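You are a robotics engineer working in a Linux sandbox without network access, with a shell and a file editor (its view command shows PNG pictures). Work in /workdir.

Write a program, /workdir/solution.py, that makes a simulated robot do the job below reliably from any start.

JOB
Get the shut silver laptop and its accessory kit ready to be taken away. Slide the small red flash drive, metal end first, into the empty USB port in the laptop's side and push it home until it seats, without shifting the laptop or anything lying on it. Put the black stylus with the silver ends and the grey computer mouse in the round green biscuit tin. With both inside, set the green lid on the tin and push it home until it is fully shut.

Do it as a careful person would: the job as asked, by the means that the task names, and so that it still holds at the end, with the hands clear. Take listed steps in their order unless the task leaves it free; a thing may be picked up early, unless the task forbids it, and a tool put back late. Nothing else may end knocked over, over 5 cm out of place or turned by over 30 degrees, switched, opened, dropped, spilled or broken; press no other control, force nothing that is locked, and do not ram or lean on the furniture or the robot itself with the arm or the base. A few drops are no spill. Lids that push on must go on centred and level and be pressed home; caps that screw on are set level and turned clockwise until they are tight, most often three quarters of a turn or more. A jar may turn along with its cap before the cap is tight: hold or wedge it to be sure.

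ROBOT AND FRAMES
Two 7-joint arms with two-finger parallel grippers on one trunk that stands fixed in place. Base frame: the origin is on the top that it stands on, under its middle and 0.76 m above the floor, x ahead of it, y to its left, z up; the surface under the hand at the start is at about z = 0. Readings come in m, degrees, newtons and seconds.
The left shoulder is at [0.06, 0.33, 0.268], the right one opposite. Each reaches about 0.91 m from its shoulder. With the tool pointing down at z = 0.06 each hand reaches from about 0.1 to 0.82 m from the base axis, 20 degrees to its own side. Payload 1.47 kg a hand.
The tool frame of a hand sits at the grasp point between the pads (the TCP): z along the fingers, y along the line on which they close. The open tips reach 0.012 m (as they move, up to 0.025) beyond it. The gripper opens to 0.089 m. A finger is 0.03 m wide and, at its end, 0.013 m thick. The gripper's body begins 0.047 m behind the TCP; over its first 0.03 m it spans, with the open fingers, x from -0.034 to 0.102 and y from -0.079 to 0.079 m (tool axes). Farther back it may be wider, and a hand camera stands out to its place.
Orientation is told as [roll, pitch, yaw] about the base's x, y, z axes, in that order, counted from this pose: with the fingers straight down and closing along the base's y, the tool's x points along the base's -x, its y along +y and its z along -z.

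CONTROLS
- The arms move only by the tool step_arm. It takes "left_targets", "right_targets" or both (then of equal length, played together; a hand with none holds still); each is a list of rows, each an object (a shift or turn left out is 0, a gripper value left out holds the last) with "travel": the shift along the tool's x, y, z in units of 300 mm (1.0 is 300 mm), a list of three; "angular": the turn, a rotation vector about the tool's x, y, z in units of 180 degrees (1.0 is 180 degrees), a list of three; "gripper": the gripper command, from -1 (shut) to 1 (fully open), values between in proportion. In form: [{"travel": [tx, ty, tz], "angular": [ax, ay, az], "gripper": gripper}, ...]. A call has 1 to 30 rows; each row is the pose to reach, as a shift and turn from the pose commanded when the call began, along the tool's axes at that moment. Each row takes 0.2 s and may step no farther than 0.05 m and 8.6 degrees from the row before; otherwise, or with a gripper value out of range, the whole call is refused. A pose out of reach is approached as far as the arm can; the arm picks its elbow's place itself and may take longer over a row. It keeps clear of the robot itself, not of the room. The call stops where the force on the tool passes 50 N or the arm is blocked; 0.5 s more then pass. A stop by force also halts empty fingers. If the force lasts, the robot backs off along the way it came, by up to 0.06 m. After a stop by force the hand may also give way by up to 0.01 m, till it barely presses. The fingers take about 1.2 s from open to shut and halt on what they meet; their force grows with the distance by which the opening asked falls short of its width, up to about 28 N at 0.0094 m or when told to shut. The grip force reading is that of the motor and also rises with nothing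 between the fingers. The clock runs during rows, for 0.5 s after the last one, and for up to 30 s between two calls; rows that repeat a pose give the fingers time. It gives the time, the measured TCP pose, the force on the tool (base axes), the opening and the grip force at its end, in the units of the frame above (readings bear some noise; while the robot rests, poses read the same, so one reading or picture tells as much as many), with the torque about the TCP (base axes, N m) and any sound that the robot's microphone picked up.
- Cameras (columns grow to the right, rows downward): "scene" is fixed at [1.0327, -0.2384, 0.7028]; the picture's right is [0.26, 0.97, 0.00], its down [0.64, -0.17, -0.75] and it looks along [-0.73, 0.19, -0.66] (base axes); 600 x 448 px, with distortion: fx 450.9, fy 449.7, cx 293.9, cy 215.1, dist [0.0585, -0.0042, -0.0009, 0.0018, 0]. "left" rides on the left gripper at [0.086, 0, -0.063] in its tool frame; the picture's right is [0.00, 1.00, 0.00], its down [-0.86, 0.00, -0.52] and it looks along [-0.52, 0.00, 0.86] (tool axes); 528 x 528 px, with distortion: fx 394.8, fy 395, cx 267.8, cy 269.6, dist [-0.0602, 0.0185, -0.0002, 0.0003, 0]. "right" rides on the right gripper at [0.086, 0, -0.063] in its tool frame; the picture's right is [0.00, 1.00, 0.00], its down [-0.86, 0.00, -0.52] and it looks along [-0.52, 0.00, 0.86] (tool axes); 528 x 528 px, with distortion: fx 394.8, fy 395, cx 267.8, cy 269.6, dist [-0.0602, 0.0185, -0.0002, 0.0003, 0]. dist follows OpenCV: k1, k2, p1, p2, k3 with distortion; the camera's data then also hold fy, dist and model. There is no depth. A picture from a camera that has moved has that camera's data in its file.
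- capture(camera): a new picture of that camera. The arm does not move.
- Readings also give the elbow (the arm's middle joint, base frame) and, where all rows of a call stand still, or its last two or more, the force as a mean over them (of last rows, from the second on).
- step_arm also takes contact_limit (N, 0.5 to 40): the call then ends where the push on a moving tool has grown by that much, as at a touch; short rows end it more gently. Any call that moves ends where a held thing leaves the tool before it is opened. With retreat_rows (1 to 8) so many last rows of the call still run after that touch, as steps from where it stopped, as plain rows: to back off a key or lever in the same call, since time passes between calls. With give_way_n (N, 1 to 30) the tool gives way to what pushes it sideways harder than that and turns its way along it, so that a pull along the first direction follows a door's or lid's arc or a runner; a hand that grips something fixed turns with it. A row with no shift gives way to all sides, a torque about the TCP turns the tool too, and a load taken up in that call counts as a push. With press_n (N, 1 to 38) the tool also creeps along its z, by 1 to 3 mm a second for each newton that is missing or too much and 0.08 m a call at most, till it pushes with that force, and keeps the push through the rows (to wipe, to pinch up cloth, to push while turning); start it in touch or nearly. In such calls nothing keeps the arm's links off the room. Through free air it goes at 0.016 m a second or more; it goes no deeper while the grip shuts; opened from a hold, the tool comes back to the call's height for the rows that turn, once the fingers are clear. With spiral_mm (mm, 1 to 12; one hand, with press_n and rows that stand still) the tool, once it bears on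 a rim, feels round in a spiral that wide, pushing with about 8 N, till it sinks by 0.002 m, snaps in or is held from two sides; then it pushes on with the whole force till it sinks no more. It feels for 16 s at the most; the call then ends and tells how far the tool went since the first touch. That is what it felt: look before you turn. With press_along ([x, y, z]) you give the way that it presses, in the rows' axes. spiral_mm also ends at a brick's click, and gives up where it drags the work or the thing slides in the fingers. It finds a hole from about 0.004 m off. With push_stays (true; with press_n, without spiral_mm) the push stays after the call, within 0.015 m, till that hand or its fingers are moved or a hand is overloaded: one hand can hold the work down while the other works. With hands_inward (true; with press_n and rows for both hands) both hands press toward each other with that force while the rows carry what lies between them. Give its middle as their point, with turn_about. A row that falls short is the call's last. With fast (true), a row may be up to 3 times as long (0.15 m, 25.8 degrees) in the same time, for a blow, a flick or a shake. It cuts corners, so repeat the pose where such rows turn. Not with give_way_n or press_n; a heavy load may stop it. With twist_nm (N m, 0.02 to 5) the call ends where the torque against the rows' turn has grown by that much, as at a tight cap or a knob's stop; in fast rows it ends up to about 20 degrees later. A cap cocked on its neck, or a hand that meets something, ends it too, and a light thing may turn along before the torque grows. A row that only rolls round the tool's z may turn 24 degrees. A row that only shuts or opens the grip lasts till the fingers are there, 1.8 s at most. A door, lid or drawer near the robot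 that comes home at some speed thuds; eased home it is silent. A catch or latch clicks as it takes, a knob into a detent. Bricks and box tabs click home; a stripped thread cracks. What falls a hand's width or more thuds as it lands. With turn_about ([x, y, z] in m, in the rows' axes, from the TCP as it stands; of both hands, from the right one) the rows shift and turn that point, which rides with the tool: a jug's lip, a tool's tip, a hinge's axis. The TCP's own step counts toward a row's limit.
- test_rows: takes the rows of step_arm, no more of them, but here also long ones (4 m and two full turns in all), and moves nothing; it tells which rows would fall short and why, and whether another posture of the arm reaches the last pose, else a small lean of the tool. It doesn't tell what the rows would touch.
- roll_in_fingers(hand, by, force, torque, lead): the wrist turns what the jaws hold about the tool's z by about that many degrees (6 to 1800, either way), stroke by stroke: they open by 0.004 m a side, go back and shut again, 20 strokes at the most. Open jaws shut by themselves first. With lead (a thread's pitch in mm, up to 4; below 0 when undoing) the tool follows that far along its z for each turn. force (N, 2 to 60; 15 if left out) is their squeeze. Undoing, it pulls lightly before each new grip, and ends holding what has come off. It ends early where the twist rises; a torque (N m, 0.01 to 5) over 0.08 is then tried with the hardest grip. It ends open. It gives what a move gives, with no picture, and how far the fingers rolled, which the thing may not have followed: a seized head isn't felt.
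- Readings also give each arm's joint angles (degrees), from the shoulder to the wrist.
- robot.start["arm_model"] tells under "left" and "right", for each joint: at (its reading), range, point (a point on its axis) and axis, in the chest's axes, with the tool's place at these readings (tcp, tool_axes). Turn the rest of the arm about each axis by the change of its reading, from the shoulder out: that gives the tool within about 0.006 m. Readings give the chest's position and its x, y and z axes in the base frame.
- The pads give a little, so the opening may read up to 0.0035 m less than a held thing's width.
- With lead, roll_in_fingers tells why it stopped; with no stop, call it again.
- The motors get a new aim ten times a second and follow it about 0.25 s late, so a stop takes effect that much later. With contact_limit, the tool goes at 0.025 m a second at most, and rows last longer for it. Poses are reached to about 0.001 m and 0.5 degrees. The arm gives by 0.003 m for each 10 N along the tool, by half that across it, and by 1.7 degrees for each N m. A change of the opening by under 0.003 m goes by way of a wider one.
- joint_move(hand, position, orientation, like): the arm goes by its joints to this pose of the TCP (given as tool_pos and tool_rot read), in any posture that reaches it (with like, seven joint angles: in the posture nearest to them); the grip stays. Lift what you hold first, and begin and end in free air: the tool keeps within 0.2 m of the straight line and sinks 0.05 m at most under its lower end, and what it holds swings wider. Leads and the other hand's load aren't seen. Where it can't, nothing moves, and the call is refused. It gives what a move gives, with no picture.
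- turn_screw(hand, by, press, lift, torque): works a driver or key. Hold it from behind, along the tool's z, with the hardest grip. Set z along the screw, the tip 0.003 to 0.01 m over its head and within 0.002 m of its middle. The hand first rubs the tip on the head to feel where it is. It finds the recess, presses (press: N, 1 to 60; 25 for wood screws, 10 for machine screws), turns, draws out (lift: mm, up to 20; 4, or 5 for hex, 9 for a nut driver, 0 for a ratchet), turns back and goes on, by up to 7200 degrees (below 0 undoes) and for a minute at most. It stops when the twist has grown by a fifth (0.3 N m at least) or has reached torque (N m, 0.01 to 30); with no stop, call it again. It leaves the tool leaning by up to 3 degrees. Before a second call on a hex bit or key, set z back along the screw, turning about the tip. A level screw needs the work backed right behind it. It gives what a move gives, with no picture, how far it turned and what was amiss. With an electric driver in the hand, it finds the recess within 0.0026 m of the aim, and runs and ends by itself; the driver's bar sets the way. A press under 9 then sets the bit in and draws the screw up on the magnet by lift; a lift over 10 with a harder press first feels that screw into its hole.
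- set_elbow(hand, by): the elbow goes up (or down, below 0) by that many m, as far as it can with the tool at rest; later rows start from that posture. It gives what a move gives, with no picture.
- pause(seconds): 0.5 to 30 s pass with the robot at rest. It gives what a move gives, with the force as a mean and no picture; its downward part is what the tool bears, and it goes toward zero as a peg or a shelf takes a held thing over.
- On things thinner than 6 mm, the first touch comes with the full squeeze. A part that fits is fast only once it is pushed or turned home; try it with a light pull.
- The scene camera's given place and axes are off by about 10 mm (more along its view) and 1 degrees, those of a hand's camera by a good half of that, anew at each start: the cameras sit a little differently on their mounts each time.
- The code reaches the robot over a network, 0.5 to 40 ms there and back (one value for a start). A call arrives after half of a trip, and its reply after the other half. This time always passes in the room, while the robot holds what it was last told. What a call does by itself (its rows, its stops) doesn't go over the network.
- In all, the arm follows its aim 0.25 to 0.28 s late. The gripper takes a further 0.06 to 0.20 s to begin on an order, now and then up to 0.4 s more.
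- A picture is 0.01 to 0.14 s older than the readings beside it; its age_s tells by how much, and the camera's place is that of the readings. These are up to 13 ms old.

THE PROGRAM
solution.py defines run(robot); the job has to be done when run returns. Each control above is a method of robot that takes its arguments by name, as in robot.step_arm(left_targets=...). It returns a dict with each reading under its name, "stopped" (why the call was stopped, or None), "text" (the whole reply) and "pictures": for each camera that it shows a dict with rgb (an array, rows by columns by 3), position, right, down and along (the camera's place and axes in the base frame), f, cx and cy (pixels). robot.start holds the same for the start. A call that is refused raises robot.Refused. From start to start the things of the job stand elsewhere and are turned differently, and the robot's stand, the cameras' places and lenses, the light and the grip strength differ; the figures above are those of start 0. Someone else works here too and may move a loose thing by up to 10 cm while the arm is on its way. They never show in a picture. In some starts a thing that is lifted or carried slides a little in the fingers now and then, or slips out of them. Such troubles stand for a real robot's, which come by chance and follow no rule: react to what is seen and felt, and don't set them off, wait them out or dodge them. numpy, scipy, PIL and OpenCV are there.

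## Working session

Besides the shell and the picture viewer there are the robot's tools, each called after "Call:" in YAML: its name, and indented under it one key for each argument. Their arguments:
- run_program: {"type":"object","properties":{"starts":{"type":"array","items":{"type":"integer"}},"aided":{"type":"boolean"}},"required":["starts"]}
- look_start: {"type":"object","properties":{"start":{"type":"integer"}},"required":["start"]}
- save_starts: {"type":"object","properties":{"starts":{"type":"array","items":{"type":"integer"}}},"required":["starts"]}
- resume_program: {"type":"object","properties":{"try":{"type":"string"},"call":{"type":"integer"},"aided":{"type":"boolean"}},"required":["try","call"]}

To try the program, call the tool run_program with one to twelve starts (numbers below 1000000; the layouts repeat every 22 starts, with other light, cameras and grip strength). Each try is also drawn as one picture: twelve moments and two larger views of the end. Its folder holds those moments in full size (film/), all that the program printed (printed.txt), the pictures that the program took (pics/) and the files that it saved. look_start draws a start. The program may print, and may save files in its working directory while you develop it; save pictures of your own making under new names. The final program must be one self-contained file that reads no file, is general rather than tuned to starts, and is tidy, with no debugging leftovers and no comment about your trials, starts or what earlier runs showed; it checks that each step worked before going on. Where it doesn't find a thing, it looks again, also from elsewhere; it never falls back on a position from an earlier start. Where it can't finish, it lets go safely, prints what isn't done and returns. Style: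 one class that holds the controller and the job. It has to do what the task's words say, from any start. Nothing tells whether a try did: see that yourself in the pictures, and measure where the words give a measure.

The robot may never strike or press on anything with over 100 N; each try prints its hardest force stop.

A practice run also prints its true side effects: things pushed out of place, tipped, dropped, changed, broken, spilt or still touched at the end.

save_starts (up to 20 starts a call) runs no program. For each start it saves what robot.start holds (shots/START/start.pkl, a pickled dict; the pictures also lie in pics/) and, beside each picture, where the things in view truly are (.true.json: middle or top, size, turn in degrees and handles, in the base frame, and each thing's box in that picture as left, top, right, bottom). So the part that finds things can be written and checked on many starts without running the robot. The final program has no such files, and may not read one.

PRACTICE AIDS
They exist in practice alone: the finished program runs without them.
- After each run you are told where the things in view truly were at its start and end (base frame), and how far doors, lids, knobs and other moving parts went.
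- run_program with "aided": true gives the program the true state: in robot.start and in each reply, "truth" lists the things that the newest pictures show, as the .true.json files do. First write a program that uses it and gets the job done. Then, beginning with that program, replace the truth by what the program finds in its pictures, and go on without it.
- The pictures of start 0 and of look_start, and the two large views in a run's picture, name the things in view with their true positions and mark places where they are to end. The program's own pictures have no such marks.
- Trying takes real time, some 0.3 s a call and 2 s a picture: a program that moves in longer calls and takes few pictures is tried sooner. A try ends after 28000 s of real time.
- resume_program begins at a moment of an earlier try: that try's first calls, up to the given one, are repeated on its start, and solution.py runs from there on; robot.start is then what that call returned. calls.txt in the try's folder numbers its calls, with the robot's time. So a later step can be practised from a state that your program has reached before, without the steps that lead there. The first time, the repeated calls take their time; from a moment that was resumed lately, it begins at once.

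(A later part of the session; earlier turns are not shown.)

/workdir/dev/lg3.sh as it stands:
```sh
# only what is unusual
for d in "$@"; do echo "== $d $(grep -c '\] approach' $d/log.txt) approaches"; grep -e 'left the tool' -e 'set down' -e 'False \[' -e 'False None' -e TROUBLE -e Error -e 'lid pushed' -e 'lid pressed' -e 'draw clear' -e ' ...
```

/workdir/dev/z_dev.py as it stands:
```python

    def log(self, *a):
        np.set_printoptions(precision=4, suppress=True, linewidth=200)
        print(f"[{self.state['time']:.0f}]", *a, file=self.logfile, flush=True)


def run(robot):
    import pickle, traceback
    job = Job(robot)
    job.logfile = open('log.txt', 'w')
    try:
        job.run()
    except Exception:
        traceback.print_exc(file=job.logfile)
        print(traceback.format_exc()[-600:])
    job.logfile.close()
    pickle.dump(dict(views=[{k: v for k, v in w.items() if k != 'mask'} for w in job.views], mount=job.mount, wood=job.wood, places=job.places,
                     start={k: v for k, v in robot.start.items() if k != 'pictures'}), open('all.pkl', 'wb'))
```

Call:
run_program:
  starts: [127,117,119,114,120,125,131,110,121,112,122,124]

```text
start 127: the program ran to its end; ended at 324 s after 184 calls; force stops 0; side effects: none; picture: runs/028_start127/film.png
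truly, at the start (base frame, m): stylus middle [0.507, -0.067, 0.005], turned 43.0 degrees; tin top [0.173, 0.007, 0.004], turned 99.0 degrees; computer mouse middle [0.058, -0.186, 0.019], turned -30.0 degrees; biscuit tin middle [0.173, 0.007, 0.043], turned 99.0 degrees; kitchen scale tare button middle [0.453, 0.285, 0.06], slid to -0.0 (shut 0.0, open 0.002); kitchen scale middle [0.539, 0.34, 0.053], turned -90.0 degrees; laptop lid middle [0.498, 0.3, 0.014], turned to -0.0 degrees (shut 0.0, open 105.0); notebook middle [0.54, 0.34, 0.037], turned 0.0 degrees; laptop middle [0.5, 0.3, 0.007], turned -85.0 degrees; mug middle [0.43, -0.26, 0.053], turned 115.0 degrees; flash drive middle [0.436, 0.03, 0.004], turned -90.0 degrees; memory card middle [0.292, -0.165, 0.001], turned -20.0 degrees; notebook middle [0.54, 0.34, 0.025], turned 0.0 degrees; stylus stand middle [0.525, -0.16, 0.025], turned -90.0 degrees; pencil middle [0.619, -0.194, 0.089], turned -9.0 degrees; memory card middle [0.575, 0.148, 0.009], turned 5.0 degrees
truly, at the end (base frame, m): biscuit tin middle [0.173, 0.007, 0.043], turned 99.0 degrees; memory card middle [0.575, 0.148, 0.009], turned 5.0 degrees; flash drive middle [0.604, 0.132, 0.009], turned 5.0 degrees; kitchen scale tare button middle [0.453, 0.285, 0.06], slid to -0.0 (shut 0.0, open 0.002); kitchen scale middle [0.539, 0.34, 0.053], turned -90.0 degrees; notebook middle [0.54, 0.34, 0.037], turned 0.0 degrees; laptop lid middle [0.498, 0.3, 0.014], turned to -0.0 degrees (shut 0.0, open 105.0); laptop middle [0.5, 0.3, 0.007], turned -85.0 degrees; notebook middle [0.54, 0.34, 0.025], turned 0.0 degrees; pencil middle [0.619, -0.194, 0.089], turned -9.0 degrees; pen middle [0.669, -0.178, 0.075], turned -132.0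 degrees; marker pen middle [0.647, -0.183, 0.072], turned 37.0 degrees; stylus stand middle [0.525, -0.16, 0.025], turned -90.0 degrees; pencil middle [0.682, -0.205, 0.089], turned 170.0 degrees; pen middle [0.633, -0.222, 0.075], turned 49.0 degrees; pen pot middle [0.65, -0.199, 0.049], turned -70.0 degrees
truly, parts that move: kitchen scale tare button slides from 0 (shut) to 2 (open) mm: -0 at the start, -0 to -0 on the way, -0 at the end; laptop lid turns from 0 (shut) to 105 (open) degrees: -0 at the start, -0 to -0 on the way, -0 at the end; kitchen timer dial turns from 0 (shut) to 355 (open) degrees: 0 at the start, 0 to 0 on the way, 0 at the end
The drive is plugged in, and the tin is shut with the stylus and the mouse inside.

start 117: the program ran to its end; ended at 445 s after 276 calls; force stops 0; side effects: none; picture: runs/028_start117/film.png
truly, at the start (base frame, m): stylus middle [0.523, -0.151, 0.005], turned -39.0 degrees; tin top [0.24, 0.078, 0.004], turned 101.0 degrees; computer mouse middle [0.032, -0.205, 0.019], turned 70.0 degrees; biscuit tin middle [0.24, 0.078, 0.043], turned 101.0 degrees; kitchen scale tare button middle [0.453, 0.185, 0.06], slid to -0.0 (shut 0.0, open 0.002); kitchen scale middle [0.539, 0.24, 0.053], turned -90.0 degrees; notebook middle [0.54, 0.24, 0.037], turned 0.0 degrees; laptop lid middle [0.498, 0.2, 0.014], turned to -0.0 degrees (shut 0.0, open 105.0); notebook middle [0.54, 0.24, 0.025], turned 0.0 degrees; laptop middle [0.5, 0.2, 0.007], turned -85.0 degrees; flash drive middle [0.436, -0.07, 0.004], turned -90.0 degrees; memory card middle [0.575, 0.048, 0.009], turned 5.0 degrees; memory card middle [0.292, -0.265, 0.001], turned -20.0 degrees; stylus stand middle [0.525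, -0.26, 0.025], turned -90.0 degrees; lid middle [0.23, 0.36, 0.017], turned -90.0 degrees; pencil middle [0.619, -0.294, 0.089], turned -9.0 degrees
truly, at the end (base frame, m): biscuit tin middle [0.241, 0.077, 0.043], turned 101.0 degrees; memory card middle [0.575, 0.048, 0.009], turned 5.0 degrees; flash drive middle [0.604, 0.032, 0.009], turned 5.0 degrees; kitchen scale tare button middle [0.453, 0.185, 0.06], slid to -0.0 (shut 0.0, open 0.002); kitchen scale middle [0.539, 0.24, 0.053], turned -90.0 degrees; notebook middle [0.54, 0.24, 0.037], turned 0.0 degrees; laptop lid middle [0.498, 0.2, 0.014], turned to -0.0 degrees (shut 0.0, open 105.0); laptop middle [0.5, 0.2, 0.007], turned -85.0 degrees; notebook middle [0.54, 0.24, 0.025], turned 0.0 degrees; lid middle [0.241, 0.077, 0.088], turned -90.0 degrees; pencil middle [0.619, -0.294, 0.089], turned -9.0 degrees; pen middle [0.669, -0.278, 0.075], turned -132.0 degrees; marker pen middle [0.647, -0.283, 0.072], turned 37.0 degrees; stylus stand middle [0.525, -0.26, 0.025], turned -90.0 degrees; pencil middle [0.682, -0.305, 0.089], turned 170.0 degrees; pen middle [0.633, -0.322, 0.075], turned 49.0 degrees
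truly, parts that move: kitchen scale tare button slides from 0 (shut) to 2 (open) mm: -0 at the start, -0 to -0 on the way, -0 at the end; laptop lid turns from 0 (shut) to 105 (open) degrees: -0 at the start, -0 to -0 on the way, -0 at the end; kitchen timer dial turns from 0 (shut) to 355 (open) degrees: 0 at the start, 0 to 0 on the way, 0 at the end
The drive is plugged in, and the tin is shut with the stylus and the mouse inside.

start 119: the program ran to its end; ended at 475 s after 294 calls; force stops 0; side effects: none; picture: runs/028_start119/film.png
truly, at the start (base frame, m): stylus middle [0.576, -0.193, 0.005], turned -48.0 degrees; tin top [0.204, 0.061, 0.004], turned -114.0 degrees; computer mouse middle [0.073, -0.194, 0.019], turned 179.0 degrees; biscuit tin middle [0.204, 0.061, 0.043], turned -114.0 degrees; kitchen scale tare button middle [0.453, 0.135, 0.06], slid to -0.0 (shut 0.0, open 0.002); kitchen scale middle [0.539, 0.19, 0.053], turned -90.0 degrees; notebook middle [0.54, 0.19, 0.037], turned 0.0 degrees; laptop lid middle [0.498, 0.15, 0.014], turned to -0.0 degrees (shut 0.0, open 105.0); notebook middle [0.54, 0.19, 0.025], turned 0.0 degrees; flash drive middle [0.436, -0.12, 0.004], turned -90.0 degrees; laptop middle [0.5, 0.15, 0.007], turned -85.0 degrees; stylus stand middle [0.525, -0.31, 0.025], turned -90.0 degrees; pencil middle [0.619, -0.344, 0.089], turned -9.0 degrees; mug middle [0.43, -0.41, 0.053], turned 115.0 degrees; marker pen middle [0.647, -0.333, 0.072], turned 37.0 degrees; pen middle [0.633, -0.372, 0.075], turned 49.0 degrees
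truly, at the end (base frame, m): biscuit tin middle [0.204, 0.061, 0.043], turned -114.0 degrees; flash drive middle [0.603, -0.018, 0.009], turned 5.0 degrees; memory card middle [0.574, -0.002, 0.009], turned 5.0 degrees; kitchen scale tare button middle [0.452, 0.135, 0.06], slid to -0.0 (shut 0.0, open 0.002); kitchen scale middle [0.539, 0.19, 0.053], turned -90.0 degrees; laptop lid middle [0.498, 0.15, 0.014], turned to -0.0 degrees (shut 0.0, open 105.0); notebook middle [0.539, 0.19, 0.037], turned 0.0 degrees; laptop middle [0.5, 0.15, 0.007], turned -85.0 degrees; notebook middle [0.539, 0.19, 0.025], turned 0.0 degrees; pencil middle [0.619, -0.344, 0.089], turned -9.0 degrees; marker pen middle [0.647, -0.333, 0.072], turned 37.0 degrees; pencil middle [0.682, -0.355, 0.089], turned 170.0 degrees; stylus stand middle [0.525, -0.31, 0.025], turned -90.0 degrees; pen middle [0.633, -0.372, 0.075], turned 49.0 degrees; pen middle [0.659, -0.376, 0.075], turned 111.0 degrees; pen pot middle [0.65, -0.349, 0.049], turned -70.0 degrees
truly, parts that move: kitchen scale tare button slides from 0 (shut) to 2 (open) mm: -0 at the start, -0 to -0 on the way, -0 at the end; laptop lid turns from 0 (shut) to 105 (open) degrees: -0 at the start, -0 to -0 on the way, -0 at the end; kitchen timer dial turns from 0 (shut) to 355 (open) degrees: 0 at the start, 0 to 0 on the way, 0 at the end
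The drive is plugged in, and the tin is shut with the stylus and the mouse inside.

start 114: the program ran to its end; ended at 422 s after 237 calls; force stops 0; side effects: none; picture: runs/028_start114/film.png
truly, at the start (base frame, m): stylus middle [0.343, 0.005, 0.005], turned -88.0 degrees; tin top [0.208, -0.008, 0.004], turned 83.0 degrees; computer mouse middle [0.455, -0.281, 0.019], turned -98.0 degrees; biscuit tin middle [0.208, -0.008, 0.043], turned 83.0 degrees; flash drive middle [0.486, -0.12, 0.004], turned -90.0 degrees; kitchen scale tare button middle [0.503, 0.135, 0.06], slid to -0.0 (shut 0.0, open 0.002); memory card middle [0.342, -0.315, 0.001], turned -20.0 degrees; stylus stand middle [0.575, -0.31, 0.025], turned -90.0 degrees; mug middle [0.48, -0.41, 0.053], turned 115.0 degrees; pencil middle [0.669, -0.344, 0.089], turned -9.0 degrees; memory card middle [0.625, -0.002, 0.009], turned 5.0 degrees; kitchen scale middle [0.589, 0.19, 0.053], turned -90.0 degrees; marker pen middle [0.697, -0.333, 0.072], turned 37.0 degrees; pen middle [0.683, -0.372, 0.075], turned 49.0 degrees; coaster middle [0.487, -0.426, 0.003], turned -90.0 degrees; pen middle [0.719, -0.328, 0.075], turned -132.0 degrees
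truly, at the end (base frame, m): biscuit tin middle [0.209, -0.009, 0.043], turned 83.0 degrees; memory card middle [0.625, -0.002, 0.009], turned 5.0 degrees; flash drive middle [0.654, -0.018, 0.009], turned 5.0 degrees; kitchen scale tare button middle [0.503, 0.135, 0.06], slid to -0.0 (shut 0.0, open 0.002); kitchen scale middle [0.589, 0.19, 0.053], turned -90.0 degrees; laptop lid middle [0.548, 0.15, 0.014], turned to -0.0 degrees (shut 0.0, open 105.0); notebook middle [0.59, 0.19, 0.037], turned 0.0 degrees; laptop middle [0.55, 0.15, 0.007], turned -85.0 degrees; notebook middle [0.59, 0.19, 0.025], turned 0.0 degrees; pencil middle [0.669, -0.344, 0.089], turned -9.0 degrees; pen middle [0.719, -0.328, 0.075], turned -132.0 degrees; marker pen middle [0.697, -0.333, 0.072], turned 37.0 degrees; pencil middle [0.732, -0.355, 0.089], turned 170.0 degrees; stylus stand middle [0.575, -0.31, 0.025], turned -90.0 degrees; pen middle [0.683, -0.372, 0.075], turned 49.0 degrees; pen middle [0.709, -0.376, 0.075], turned 111.0 degrees
truly, parts that move: kitchen scale tare button slides from 0 (shut) to 2 (open) mm: -0 at the start, -0 to -0 on the way, -0 at the end; kitchen timer dial turns from 0 (shut) to 355 (open) degrees: 0 at the start, 0 to 0 on the way, 0 at the end; laptop lid turns from 0 (shut) to 105 (open) degrees: -0 at the start, -0 to -0 on the way, -0 at the end
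The drive is plugged in, and the tin is shut with the stylus and the mouse inside.

start 120: the program ran to its end; ended at 371 s after 220 calls; force stops 0; side effects: none; picture: runs/028_start120/film.png
truly, at the start (base frame, m): stylus middle [0.399, -0.213, 0.005], turned -11.0 degrees; tin top [0.18, -0.001, 0.004], turned -87.0 degrees; computer mouse middle [0.072, -0.189, 0.019], turned 112.0 degrees; biscuit tin middle [0.18, -0.001, 0.043], turned -87.0 degrees; kitchen scale tare button middle [0.503, 0.135, 0.06], slid to -0.0 (shut 0.0, open 0.002); kitchen scale middle [0.589, 0.19, 0.053], turned -90.0 degrees; memory card middle [0.342, -0.315, 0.001], turned -20.0 degrees; laptop lid middle [0.548, 0.15, 0.014], turned to -0.0 degrees (shut 0.0, open 105.0); notebook middle [0.59, 0.19, 0.037], turned 0.0 degrees; laptop middle [0.55, 0.15, 0.007], turned -85.0 degrees; mug middle [0.48, -0.41, 0.053], turned 115.0 degrees; notebook middle [0.59, 0.19, 0.025], turned 0.0 degrees; flash drive middle [0.486, -0.12, 0.004], turned -90.0 degrees; stylus stand middle [0.575, -0.31, 0.025], turned -90.0 degrees; coaster middle [0.487, -0.426, 0.003], turned -90.0 degrees; stylus middle [0.262, -0.41, 0.005], turned -82.0 degrees
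truly, at the end (base frame, m): biscuit tin middle [0.181, 0.0, 0.043], turned -86.0 degrees; flash drive middle [0.653, -0.018, 0.009], turned 5.0 degrees; memory card middle [0.625, -0.002, 0.009], turned 5.0 degrees; kitchen scale tare button middle [0.503, 0.135, 0.06], slid to -0.0 (shut 0.0, open 0.002); kitchen scale middle [0.589, 0.19, 0.053], turned -90.0 degrees; laptop lid middle [0.548, 0.15, 0.014], turned to -0.0 degrees (shut 0.0, open 105.0); notebook middle [0.59, 0.19, 0.037], turned 0.0 degrees; laptop middle [0.55, 0.15, 0.007], turned -85.0 degrees; notebook middle [0.59, 0.19, 0.025], turned 0.0 degrees; pencil middle [0.669, -0.344, 0.089], turned -9.0 degrees; pen middle [0.719, -0.328, 0.075], turned -132.0 degrees; marker pen middle [0.697, -0.333, 0.072], turned 37.0 degrees; pencil middle [0.732, -0.355, 0.089], turned 170.0 degrees; stylus stand middle [0.575, -0.31, 0.025], turned -90.0 degrees; pen middle [0.683, -0.372, 0.075], turned 49.0 degrees; pen middle [0.709, -0.376, 0.075], turned 111.0 degrees
truly, parts that move: kitchen scale tare button slides from 0 (shut) to 2 (open) mm: -0 at the start, -0 to -0 on the way, -0 at the end; laptop lid turns from 0 (shut) to 105 (open) degrees: -0 at the start, -0 to -0 on the way, -0 at the end; kitchen timer dial turns from 0 (shut) to 355 (open) degrees: 0 at the start, 0 to 0 on the way, 0 at the end
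The drive is plugged in, and the tin is shut with the stylus and the mouse inside.

start 125: the program ran to its end; ended at 478 s after 372 calls; force stops 0; side effects: none; picture: runs/028_start125/film.png
truly, at the start (base frame, m): stylus middle [0.225, -0.29, 0.005], turned 105.0 degrees; tin top [0.194, 0.046, 0.004], turned 0.0 degrees; computer mouse middle [0.07, -0.166, 0.019], turned -7.0 degrees; biscuit tin middle [0.194, 0.046, 0.043], turned 0.0 degrees; kitchen scale tare button middle [0.453, 0.085, 0.06], slid to -0.0 (shut 0.0, open 0.002); mug middle [0.43, -0.46, 0.053], turned 115.0 degrees; flash drive middle [0.436, -0.17, 0.004], turned -90.0 degrees; stylus stand middle [0.525, -0.36, 0.025], turned -90.0 degrees; pencil middle [0.619, -0.394, 0.089], turned -9.0 degrees; memory card middle [0.292, -0.365, 0.001], turned -20.0 degrees; kitchen scale middle [0.539, 0.14, 0.053], turned -90.0 degrees; laptop lid middle [0.498, 0.1, 0.014], turned to -0.0 degrees (shut 0.0, open 105.0); notebook middle [0.54, 0.14, 0.037], turned 0.0 degrees; pen middle [0.633, -0.422, 0.075], turned 49.0 degrees; coaster middle [0.437, -0.476, 0.003], turned -90.0 degrees; marker pen middle [0.647, -0.383, 0.072], turned 37.0 degrees
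truly, at the end (base frame, m): biscuit tin middle [0.194, 0.045, 0.043], turned 0.0 degrees; memory card middle [0.575, -0.052, 0.009], turned 5.0 degrees; flash drive middle [0.604, -0.068, 0.009], turned 5.0 degrees; kitchen scale tare button middle [0.453, 0.085, 0.06], slid to -0.0 (shut 0.0, open 0.002); folded glasses middle [0.178, 0.82, 0.021], turned -86.0 degrees; kitchen scale middle [0.539, 0.14, 0.053], turned -90.0 degrees; laptop lid middle [0.498, 0.1, 0.014], turned to -0.0 degrees (shut 0.0, open 105.0); notebook middle [0.54, 0.14, 0.037], turned 0.0 degrees; laptop middle [0.5, 0.1, 0.007], turned -85.0 degrees; power bank middle [0.265, 0.72, 0.012], turned -90.0 degrees; notebook middle [0.54, 0.14, 0.025], turned 0.0 degrees; stylus stand middle [0.525, -0.36, 0.025], turned -90.0 degrees; pen pot middle [0.65, -0.399, 0.049], turned -70.0 degrees; charging cord middle [0.323, 0.584, 0.002]; lid middle [0.193, 0.045, 0.087], turned -91.0 degrees
truly, parts that move: kitchen scale tare button slides from 0 (shut) to 2 (open) mm: -0 at the start, -0 to -0 on the way, -0 at the end; laptop lid turns from 0 (shut) to 105 (open) degrees: -0 at the start, -0 to -0 on the way, -0 at the end; kitchen timer dial turns from 0 (shut) to 355 (open) degrees: 0 at the start, 0 to 0 on the way, 0 at the end
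The drive is plugged in, and the tin is shut with the stylus and the mouse inside.

start 131: the program ran to its end; ended at 346 s after 200 calls; force stops 0; side effects: none; picture: runs/028_start131/film.png
truly, at the start (base frame, m): stylus middle [0.396, -0.11, 0.005], turned -138.0 degrees; computer mouse middle [0.035, -0.144, 0.019], turned 18.0 degrees; biscuit tin middle [0.234, 0.103, 0.043], turned 91.0 degrees; kitchen scale tare button middle [0.503, 0.235, 0.06], slid to -0.0 (shut 0.0, open 0.002); kitchen scale middle [0.589, 0.29, 0.053], turned -90.0 degrees; laptop lid middle [0.548, 0.25, 0.014], turned to -0.0 degrees (shut 0.0, open 105.0); notebook middle [0.59, 0.29, 0.037], turned 0.0 degrees; laptop middle [0.55, 0.25, 0.007], turned -85.0 degrees; notebook middle [0.59, 0.29, 0.025], turned 0.0 degrees; flash drive middle [0.486, -0.02, 0.004], turned -90.0 degrees; lid middle [0.28, 0.41, 0.017], turned -90.0 degrees; memory card middle [0.342, -0.215, 0.001], turned -20.0 degrees; memory card middle [0.625, 0.098, 0.009], turned 5.0 degrees; mug middle [0.48, -0.31, 0.053], turned 115.0 degrees; stylus stand middle [0.575, -0.21, 0.025], turned -90.0 degrees; pencil middle [0.669, -0.244, 0.089], turned -9.0 degrees
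truly, at the end (base frame, m): biscuit tin middle [0.234, 0.102, 0.043], turned 91.0 degrees; memory card middle [0.625, 0.098, 0.009], turned 5.0 degrees; flash drive middle [0.654, 0.082, 0.009], turned 5.0 degrees; kitchen scale tare button middle [0.503, 0.235, 0.06], slid to -0.0 (shut 0.0, open 0.002); kitchen scale middle [0.589, 0.29, 0.053], turned -90.0 degrees; notebook middle [0.59, 0.29, 0.037], turned 0.0 degrees; laptop lid middle [0.548, 0.25, 0.014], turned to -0.0 degrees (shut 0.0, open 105.0); laptop middle [0.55, 0.25, 0.007], turned -85.0 degrees; notebook middle [0.59, 0.29, 0.025], turned 0.0 degrees; pencil middle [0.669, -0.244, 0.089], turned -9.0 degrees; pen middle [0.719, -0.228, 0.075], turned -132.0 degrees; marker pen middle [0.697, -0.233, 0.072], turned 37.0 degrees; stylus stand middle [0.575, -0.21, 0.025], turned -90.0 degrees; pencil middle [0.732, -0.255, 0.089], turned 170.0 degrees; lid middle [0.234, 0.102, 0.088], turned -90.0 degrees; pen middle [0.683, -0.272, 0.075], turned 49.0 degrees
truly, parts that move: kitchen scale tare button slides from 0 (shut) to 2 (open) mm: -0 at the start, -0 to -0 on the way, -0 at the end; laptop lid turns from 0 (shut) to 105 (open) degrees: -0 at the start, -0 to -0 on the way, -0 at the end; kitchen timer dial turns from 0 (shut) to 355 (open) degrees: 0 at the start, 0 to 0 on the way, 0 at the end
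The drive is plugged in, and the tin is shut with the stylus and the mouse inside.

start 110: the program ran to its end; ended at 349 s after 211 calls; force stops 0; side effects: none; picture: runs/028_start110/film.png
truly, at the start (base frame, m): stylus middle [0.601, -0.249, 0.005], turned -160.0 degrees; tin top [0.293, -0.083, 0.004], turned -11.0 degrees; computer mouse middle [0.079, -0.16, 0.019], turned 124.0 degrees; biscuit tin middle [0.293, -0.083, 0.043], turned -11.0 degrees; pencil middle [0.669, -0.444, 0.089], turned -9.0 degrees; mug middle [0.48, -0.51, 0.053], turned 115.0 degrees; stylus stand middle [0.575, -0.41, 0.025], turned -90.0 degrees; kitchen scale tare button middle [0.503, 0.035, 0.06], slid to -0.0 (shut 0.0, open 0.002); pen middle [0.683, -0.472, 0.075], turned 49.0 degrees; marker pen middle [0.697, -0.433, 0.072], turned 37.0 degrees; coaster middle [0.488, -0.526, 0.003], turned -90.0 degrees; pen middle [0.719, -0.428, 0.075], turned -132.0 degrees; pen middle [0.709, -0.476, 0.075], turned 111.0 degrees; memory card middle [0.342, -0.415, 0.001], turned -20.0 degrees; pencil middle [0.732, -0.455, 0.089], turned 170.0 degrees; flash drive middle [0.486, -0.22, 0.004], turned -90.0 degrees
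truly, at the end (base frame, m): biscuit tin middle [0.293, -0.083, 0.043], turned -11.0 degrees; memory card middle [0.625, -0.102, 0.009], turned 5.0 degrees; flash drive middle [0.654, -0.118, 0.009], turned 5.0 degrees; kitchen scale tare button middle [0.503, 0.035, 0.06], slid to -0.0 (shut 0.0, open 0.002); kitchen scale middle [0.589, 0.09, 0.053], turned -90.0 degrees; laptop lid middle [0.548, 0.05, 0.014], turned to -0.0 degrees (shut 0.0, open 105.0); notebook middle [0.59, 0.09, 0.037], turned 0.0 degrees; laptop middle [0.55, 0.05, 0.007], turned -85.0 degrees; notebook middle [0.59, 0.09, 0.025], turned 0.0 degrees; pencil middle [0.669, -0.444, 0.089], turned -9.0 degrees; pen middle [0.719, -0.428, 0.075], turned -132.0 degrees; marker pen middle [0.697, -0.433, 0.072], turned 37.0 degrees; lid middle [0.293, -0.083, 0.088], turned -90.0 degrees; stylus stand middle [0.575, -0.41, 0.025], turned -90.0 degrees; pencil middle [0.732, -0.455, 0.089], turned 170.0 degrees; pen middle [0.683, -0.472, 0.075], turned 49.0 degrees
truly, parts that move: kitchen scale tare button slides from 0 (shut) to 2 (open) mm: -0 at the start, -0 to -0 on the way, -0 at the end; laptop lid turns from 0 (shut) to 105 (open) degrees: -0 at the start, -0 to -0 on the way, -0 at the end; kitchen timer dial turns from 0 (shut) to 355 (open) degrees: 0 at the start, 0 to 0 on the way, 0 at the end
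The drive is plugged in, and the tin is shut with the stylus and the mouse inside.

start 121: the program ran to its end; ended at 340 s after 202 calls; force stops 0; side effects: none; picture: runs/028_start121/film.png
truly, at the start (base frame, m): stylus middle [0.472, -0.045, 0.005], turned -41.0 degrees; tin top [0.257, 0.177, 0.004], turned 174.0 degrees; computer mouse middle [0.102, -0.176, 0.019], turned -108.0 degrees; biscuit tin middle [0.257, 0.177, 0.043], turned 174.0 degrees; kitchen scale tare button middle [0.503, 0.335, 0.06], slid to -0.0 (shut 0.0, open 0.002); lid middle [0.28, 0.51, 0.017], turned -90.0 degrees; flash drive middle [0.486, 0.08, 0.004], turned -90.0 degrees; kitchen scale middle [0.589, 0.39, 0.053], turned -90.0 degrees; laptop lid middle [0.548, 0.35, 0.014], turned to -0.0 degrees (shut 0.0, open 105.0); notebook middle [0.59, 0.39, 0.037], turned 0.0 degrees; pencil middle [0.669, -0.144, 0.089], turned -9.0 degrees; notebook middle [0.59, 0.39, 0.025], turned 0.0 degrees; laptop middle [0.55, 0.35, 0.007], turned -85.0 degrees; stylus stand middle [0.575, -0.11, 0.025], turned -90.0 degrees; mug middle [0.48, -0.21, 0.053], turned 115.0 degrees; memory card middle [0.342, -0.115, 0.001], turned -20.0 degrees
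truly, at the end (base frame, m): biscuit tin middle [0.258, 0.176, 0.043], turned 174.0 degrees; memory card middle [0.625, 0.198, 0.009], turned 5.0 degrees; flash drive middle [0.654, 0.182, 0.009], turned 5.0 degrees; kitchen scale tare button middle [0.503, 0.335, 0.06], slid to -0.0 (shut 0.0, open 0.002); kitchen scale middle [0.589, 0.39, 0.053], turned -90.0 degrees; notebook middle [0.59, 0.39, 0.037], turned 0.0 degrees; laptop lid middle [0.548, 0.35, 0.014], turned to -0.0 degrees (shut 0.0, open 105.0); laptop middle [0.55, 0.35, 0.007], turned -85.0 degrees; notebook middle [0.59, 0.39, 0.025], turned 0.0 degrees; pencil middle [0.669, -0.144, 0.089], turned -9.0 degrees; pen middle [0.719, -0.128, 0.075], turned -132.0 degrees; marker pen middle [0.697, -0.133, 0.072], turned 37.0 degrees; lid middle [0.258, 0.176, 0.088], turned -90.0 degrees; stylus stand middle [0.575, -0.11, 0.025], turned -90.0 degrees; pencil middle [0.732, -0.155, 0.089], turned 170.0 degrees; pen middle [0.683, -0.172, 0.075], turned 49.0 degrees
truly, parts that move: kitchen scale tare button slides from 0 (shut) to 2 (open) mm: -0 at the start, -0 to -0 on the way, -0 at the end; laptop lid turns from 0 (shut) to 105 (open) degrees: -0 at the start, -0 to -0 on the way, -0 at the end; kitchen timer dial turns from 0 (shut) to 355 (open) degrees: 0 at the start, 0 to 0 on the way, 0 at the end
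The drive is plugged in, and the tin is shut with the stylus and the mouse inside.

start 112: the program ran to its end; ended at 437 s after 260 calls; force stops 0; side effects: none; picture: runs/028_start112/film.png
truly, at the start (base frame, m): stylus middle [0.438, -0.164, 0.005], turned 97.0 degrees; tin top [0.281, 0.082, 0.004], turned -87.0 degrees; computer mouse middle [0.087, -0.175, 0.019], turned 151.0 degrees; biscuit tin middle [0.281, 0.082, 0.043], turned -87.0 degrees; kitchen scale tare button middle [0.503, 0.235, 0.06], slid to -0.0 (shut 0.0, open 0.002); kitchen scale middle [0.589, 0.29, 0.053], turned -90.0 degrees; laptop lid middle [0.548, 0.25, 0.014], turned to -0.0 degrees (shut 0.0, open 105.0); notebook middle [0.59, 0.29, 0.037], turned 0.0 degrees; laptop middle [0.55, 0.25, 0.007], turned -85.0 degrees; notebook middle [0.59, 0.29, 0.025], turned 0.0 degrees; lid middle [0.28, 0.41, 0.017], turned -90.0 degrees; memory card middle [0.625, 0.098, 0.009], turned 5.0 degrees; flash drive middle [0.486, -0.02, 0.004], turned -90.0 degrees; memory card middle [0.342, -0.215, 0.001], turned -20.0 degrees; mug middle [0.48, -0.31, 0.053], turned 115.0 degrees; stylus stand middle [0.575, -0.21, 0.025], turned -90.0 degrees
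truly, at the end (base frame, m): biscuit tin middle [0.281, 0.081, 0.043], turned -87.0 degrees; memory card middle [0.625, 0.098, 0.009], turned 5.0 degrees; flash drive middle [0.654, 0.082, 0.009], turned 5.0 degrees; kitchen scale tare button middle [0.503, 0.235, 0.06], slid to -0.0 (shut 0.0, open 0.002); kitchen scale middle [0.589, 0.29, 0.053], turned -90.0 degrees; notebook middle [0.59, 0.29, 0.037], turned 0.0 degrees; laptop lid middle [0.548, 0.25, 0.014], turned to -0.0 degrees (shut 0.0, open 105.0); laptop middle [0.55, 0.25, 0.007], turned -85.0 degrees; notebook middle [0.59, 0.29, 0.025], turned 0.0 degrees; lid middle [0.281, 0.081, 0.088], turned -90.0 degrees; pencil middle [0.669, -0.244, 0.089], turned -9.0 degrees; marker pen middle [0.697, -0.233, 0.072], turned 37.0 degrees; stylus stand middle [0.575, -0.21, 0.025], turned -90.0 degrees; pen pot middle [0.7, -0.249, 0.049], turned -70.0 degrees
truly, parts that move: kitchen scale tare button slides from 0 (shut) to 2 (open) mm: -0 at the start, -0 to -0 on the way, -0 at the end; laptop lid turns from 0 (shut) to 105 (open) degrees: -0 at the start, -0 to -0 on the way, -0 at the end; kitchen timer dial turns from 0 (shut) to 355 (open) degrees: 0 at the start, 0 to 0 on the way, 0 at the end
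The drive is plugged in, and the tin is shut with the stylus and the mouse inside.

start 122: the program ran to its end; ended at 436 s after 248 calls; force stops 0; side effects: none; picture: runs/028_start122/film.png
truly, at the start (base frame, m): stylus middle [0.319, -0.363, 0.005], turned -86.0 degrees; computer mouse middle [0.106, -0.518, 0.019], turned -165.0 degrees; biscuit tin middle [0.209, -0.152, 0.043], turned -172.0 degrees; kitchen scale tare button middle [0.503, -0.065, 0.06], slid to -0.0 (shut 0.0, open 0.002); kitchen scale middle [0.589, -0.01, 0.053], turned -90.0 degrees; notebook middle [0.59, -0.01, 0.037], turned 0.0 degrees; mug middle [0.48, -0.61, 0.053], turned 115.0 degrees; laptop lid middle [0.548, -0.05, 0.014], turned to -0.0 degrees (shut 0.0, open 105.0); notebook middle [0.59, -0.01, 0.025], turned 0.0 degrees; pencil middle [0.669, -0.544, 0.089], turned -9.0 degrees; laptop middle [0.55, -0.05, 0.007], turned -85.0 degrees; stylus stand middle [0.575, -0.51, 0.025], turned -90.0 degrees; pen middle [0.683, -0.572, 0.075], turned 49.0 degrees; memory card middle [0.342, -0.515, 0.001], turned -20.0 degrees; marker pen middle [0.697, -0.533, 0.072], turned 37.0 degrees; coaster middle [0.487, -0.626, 0.003], turned -90.0 degrees
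truly, at the end (base frame, m): biscuit tin middle [0.209, -0.152, 0.043], turned -172.0 degrees; memory card middle [0.625, -0.202, 0.009], turned 5.0 degrees; flash drive middle [0.654, -0.218, 0.009], turned 5.0 degrees; kitchen scale tare button middle [0.503, -0.065, 0.06], slid to -0.0 (shut 0.0, open 0.002); kitchen scale middle [0.589, -0.01, 0.053], turned -90.0 degrees; laptop lid middle [0.548, -0.05, 0.014], turned to -0.0 degrees (shut 0.0, open 105.0); notebook middle [0.59, -0.01, 0.037], turned 0.0 degrees; folded glasses middle [0.228, 0.67, 0.021], turned -86.0 degrees; laptop middle [0.55, -0.05, 0.007], turned -85.0 degrees; notebook middle [0.59, -0.01, 0.025], turned 0.0 degrees; glasses case middle [0.28, 0.85, 0.02], turned -80.0 degrees; pencil middle [0.669, -0.544, 0.089], turned -9.0 degrees; pen middle [0.719, -0.528, 0.075], turned -132.0 degrees; marker pen middle [0.697, -0.533, 0.072], turned 37.0 degrees; stylus stand middle [0.575, -0.51, 0.025], turned -90.0 degrees; pen middle [0.683, -0.572, 0.075], turned 49.0 degrees
truly, parts that move: kitchen scale tare button slides from 0 (shut) to 2 (open) mm: -0 at the start, -0 to -0 on the way, -0 at the end; laptop lid turns from 0 (shut) to 105 (open) degrees: -0 at the start, -0 to -0 on the way, -0 at the end
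The drive is plugged in, and the tin is shut with the stylus and the mouse inside.

start 124: the program ran to its end; ended at 339 s after 193 calls; force stops 0; side effects: none; picture: runs/028_start124/film.png
truly, at the start (base frame, m): stylus middle [0.38, -0.257, 0.005], turned 83.0 degrees; tin top [0.23, -0.03, 0.004], turned -82.0 degrees; computer mouse middle [0.142, -0.203, 0.019], turned 71.0 degrees; biscuit tin middle [0.23, -0.03, 0.043], turned -82.0 degrees; kitchen scale tare button middle [0.503, 0.235, 0.06], slid to -0.0 (shut 0.0, open 0.002); mug middle [0.48, -0.31, 0.053], turned 115.0 degrees; laptop lid middle [0.548, 0.25, 0.014], turned to -0.0 degrees (shut 0.0, open 105.0); kitchen scale middle [0.589, 0.29, 0.053], turned -90.0 degrees; laptop middle [0.55, 0.25, 0.007], turned -85.0 degrees; notebook middle [0.59, 0.29, 0.037], turned 0.0 degrees; memory card middle [0.342, -0.215, 0.001], turned -20.0 degrees; flash drive middle [0.486, -0.02, 0.004], turned -90.0 degrees; notebook middle [0.59, 0.29, 0.025], turned 0.0 degrees; memory card middle [0.625, 0.098, 0.009], turned 5.0 degrees; pencil middle [0.669, -0.244, 0.089], turned -9.0 degrees; stylus stand middle [0.575, -0.21, 0.025], turned -90.0 degrees
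truly, at the end (base frame, m): biscuit tin middle [0.23, -0.031, 0.043], turned -82.0 degrees; memory card middle [0.625, 0.098, 0.009], turned 5.0 degrees; flash drive middle [0.654, 0.082, 0.009], turned 5.0 degrees; kitchen scale tare button middle [0.503, 0.235, 0.06], slid to -0.0 (shut 0.0, open 0.002); kitchen scale middle [0.589, 0.29, 0.053], turned -90.0 degrees; notebook middle [0.59, 0.29, 0.037], turned 0.0 degrees; laptop lid middle [0.548, 0.25, 0.014], turned to -0.0 degrees (shut 0.0, open 105.0); laptop middle [0.55, 0.25, 0.007], turned -85.0 degrees; notebook middle [0.59, 0.29, 0.025], turned 0.0 degrees; pencil middle [0.669, -0.244, 0.089], turned -9.0 degrees; pen middle [0.719, -0.228, 0.075], turned -132.0 degrees; marker pen middle [0.697, -0.233, 0.072], turned 37.0 degrees; stylus stand middle [0.575, -0.21, 0.025], turned -90.0 degrees; pencil middle [0.732, -0.255, 0.089], turned 170.0 degrees; pen middle [0.683, -0.272, 0.075], turned 49.0 degrees; pen pot middle [0.7, -0.25, 0.049], turned -70.0 degrees
truly, parts that move: kitchen scale tare button slides from 0 (shut) to 2 (open) mm: -0 at the start, -0 to -0 on the way, -0 at the end; laptop lid turns from 0 (shut) to 105 (open) degrees: -0 at the start, -0 to -0 on the way, -0 at the end; kitchen timer dial turns from 0 (shut) to 355 (open) degrees: 0 at the start, 0 to 0 on the way, 0 at the end
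The drive is plugged in, and the tin is shut with the stylus and the mouse inside.
```

```bash
cd /workdir && sh dev/lg3.sh runs/028_* | grep -v -e 'lid pressed -\?0.000' -e 'lid pushed.*True' -e 'draw clear'
```

```text
== runs/028_start110 5 approaches
[136] set down drive True 0.0148
== runs/028_start112 6 approaches
[135] set down drive True 0.0149
[277] locate tin False [0.2808 0.083 0. ]
[280] locate tin False [0.2808 0.083 0. ]
[280] set down mouse True 0.062
[310] in tin mouse 0.57 [-0.022 0.042 24. ]
== runs/028_start114 6 approaches
[144] set down drive True 0.0148
[201] locate stylus False [ 0.3401 0.0051 91.2811]
[348] stop left [ 0.285 0.2944 0.1748 -179.8 0.5 0. ] the held thing left the tool None
[348] set down lid False 0.0
[404] lid pressed -8.8066e-05
== runs/028_start117 6 approaches
[135] set down drive True 0.0145
[280] stop left [ 0.0209 -0.189 0.1594 157.4 24.9 -0.5 ] the held thing left the tool None
[280] set down mouse False 0.0
[293] in tin mouse 0.5 [ 0.043 0.025 120. ]
== runs/028_start119 7 approaches
[144] set down drive True 0.0148
[190] set down drive True 0.0147
[329] locate mouse False [ 0.0712 -0.1931 87.9102] 0.35/0.48
[378] locate tin False [ 0.2041 0.0618 -0.0001]
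== runs/028_start120 5 approaches
[146] set down drive True 0.0151
== runs/028_start121 4 approaches
== runs/028_start122 6 approaches
[272] stop right [ 0.0895 -0.4963 0.1641 -60.5 34.8 0.5 ] the held thing left the tool None
[272] set down mouse False 0.0
[284] in tin mouse 0.54 [ 0.044 0.021 120. ]
== runs/028_start124 4 approaches
== runs/028_start125 5 approaches
[285] locate tin False [ 0.193 0.0462 -0. ]
[306] in tin mouse 0.87 [-0.011 -0.032 68. ]
[363] stop left [ 0.2357 0.2572 0.0825 150.1 -11.8 0.1 ] the held thing left the tool None
[363] set down lid False 0.0
[415] stop right [ 0.2448 0.239 0.2704 -89.8 12. 0. ] the arm was blocked (arm near the other arm); the comman
== runs/028_start127 4 approaches
== runs/028_start131 5 approaches
[224] stop left [ 0.0385 -0.1446 0.186 -73.8 12.3 -0.3 ] the arm was blocked (arm near the other arm); the com
```

```bash
cd /workdir; ls; ls dev | head -80; cat dev/final.sh; cat dev/mk.sh; wc -l dev/a_head.py dev/b_see.py dev/c_move.py dev/d_job.py dev/z_dev.py
```

```text
__pycache__
dev
pics
runs
shots
solution.py
start0
a_head.py
b_see.py
base.py
c_move.py
cal1.py
cal2.py
cal3.py
col.py
col2.py
col3.py
core.py
d_job.py
e1.py
e10.py
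e11.py
e2.py
e3.py
e4.py
e5.py
e6.py
e7.py
e8.py
e9.py
final.sh
lg.sh
lg2.sh
lg3.sh
m.png
mk.sh
mkx.sh
mont.py
off.py
old
port1.py
scenes0.png
scenes1.png
scenes2.png
scenes3.png
t1.py
t2.py
t3.py
t4.py
t5.py
t6.py
t7.py
t8.py
truth.py
vw.py
x1.py
z_dev.py
# builds the program without the development lines
cd /workdir/dev
cat a_head.py b_see.py c_move.py d_job.py | grep -v -e '^ *self\.log(' -e '# DEV$' > ../solution.py
printf '\n\ndef run(robot):\n    Job(robot).run()\n' >> ../solution.py
python3 -m py_compile ../solution.py && ! grep -n -e 'log' -e DEV -e 'notes' -e 'why' ../solution.py
cd /workdir/dev; cat a_head.py b_see.py c_move.py d_job.py z_dev.py > ../solution.py; python3 -m py_compile ../solution.py
  142 dev/a_head.py
  238 dev/b_see.py
  236 dev/c_move.py
  350 dev/d_job.py
   18 dev/z_dev.py
  984 total
```

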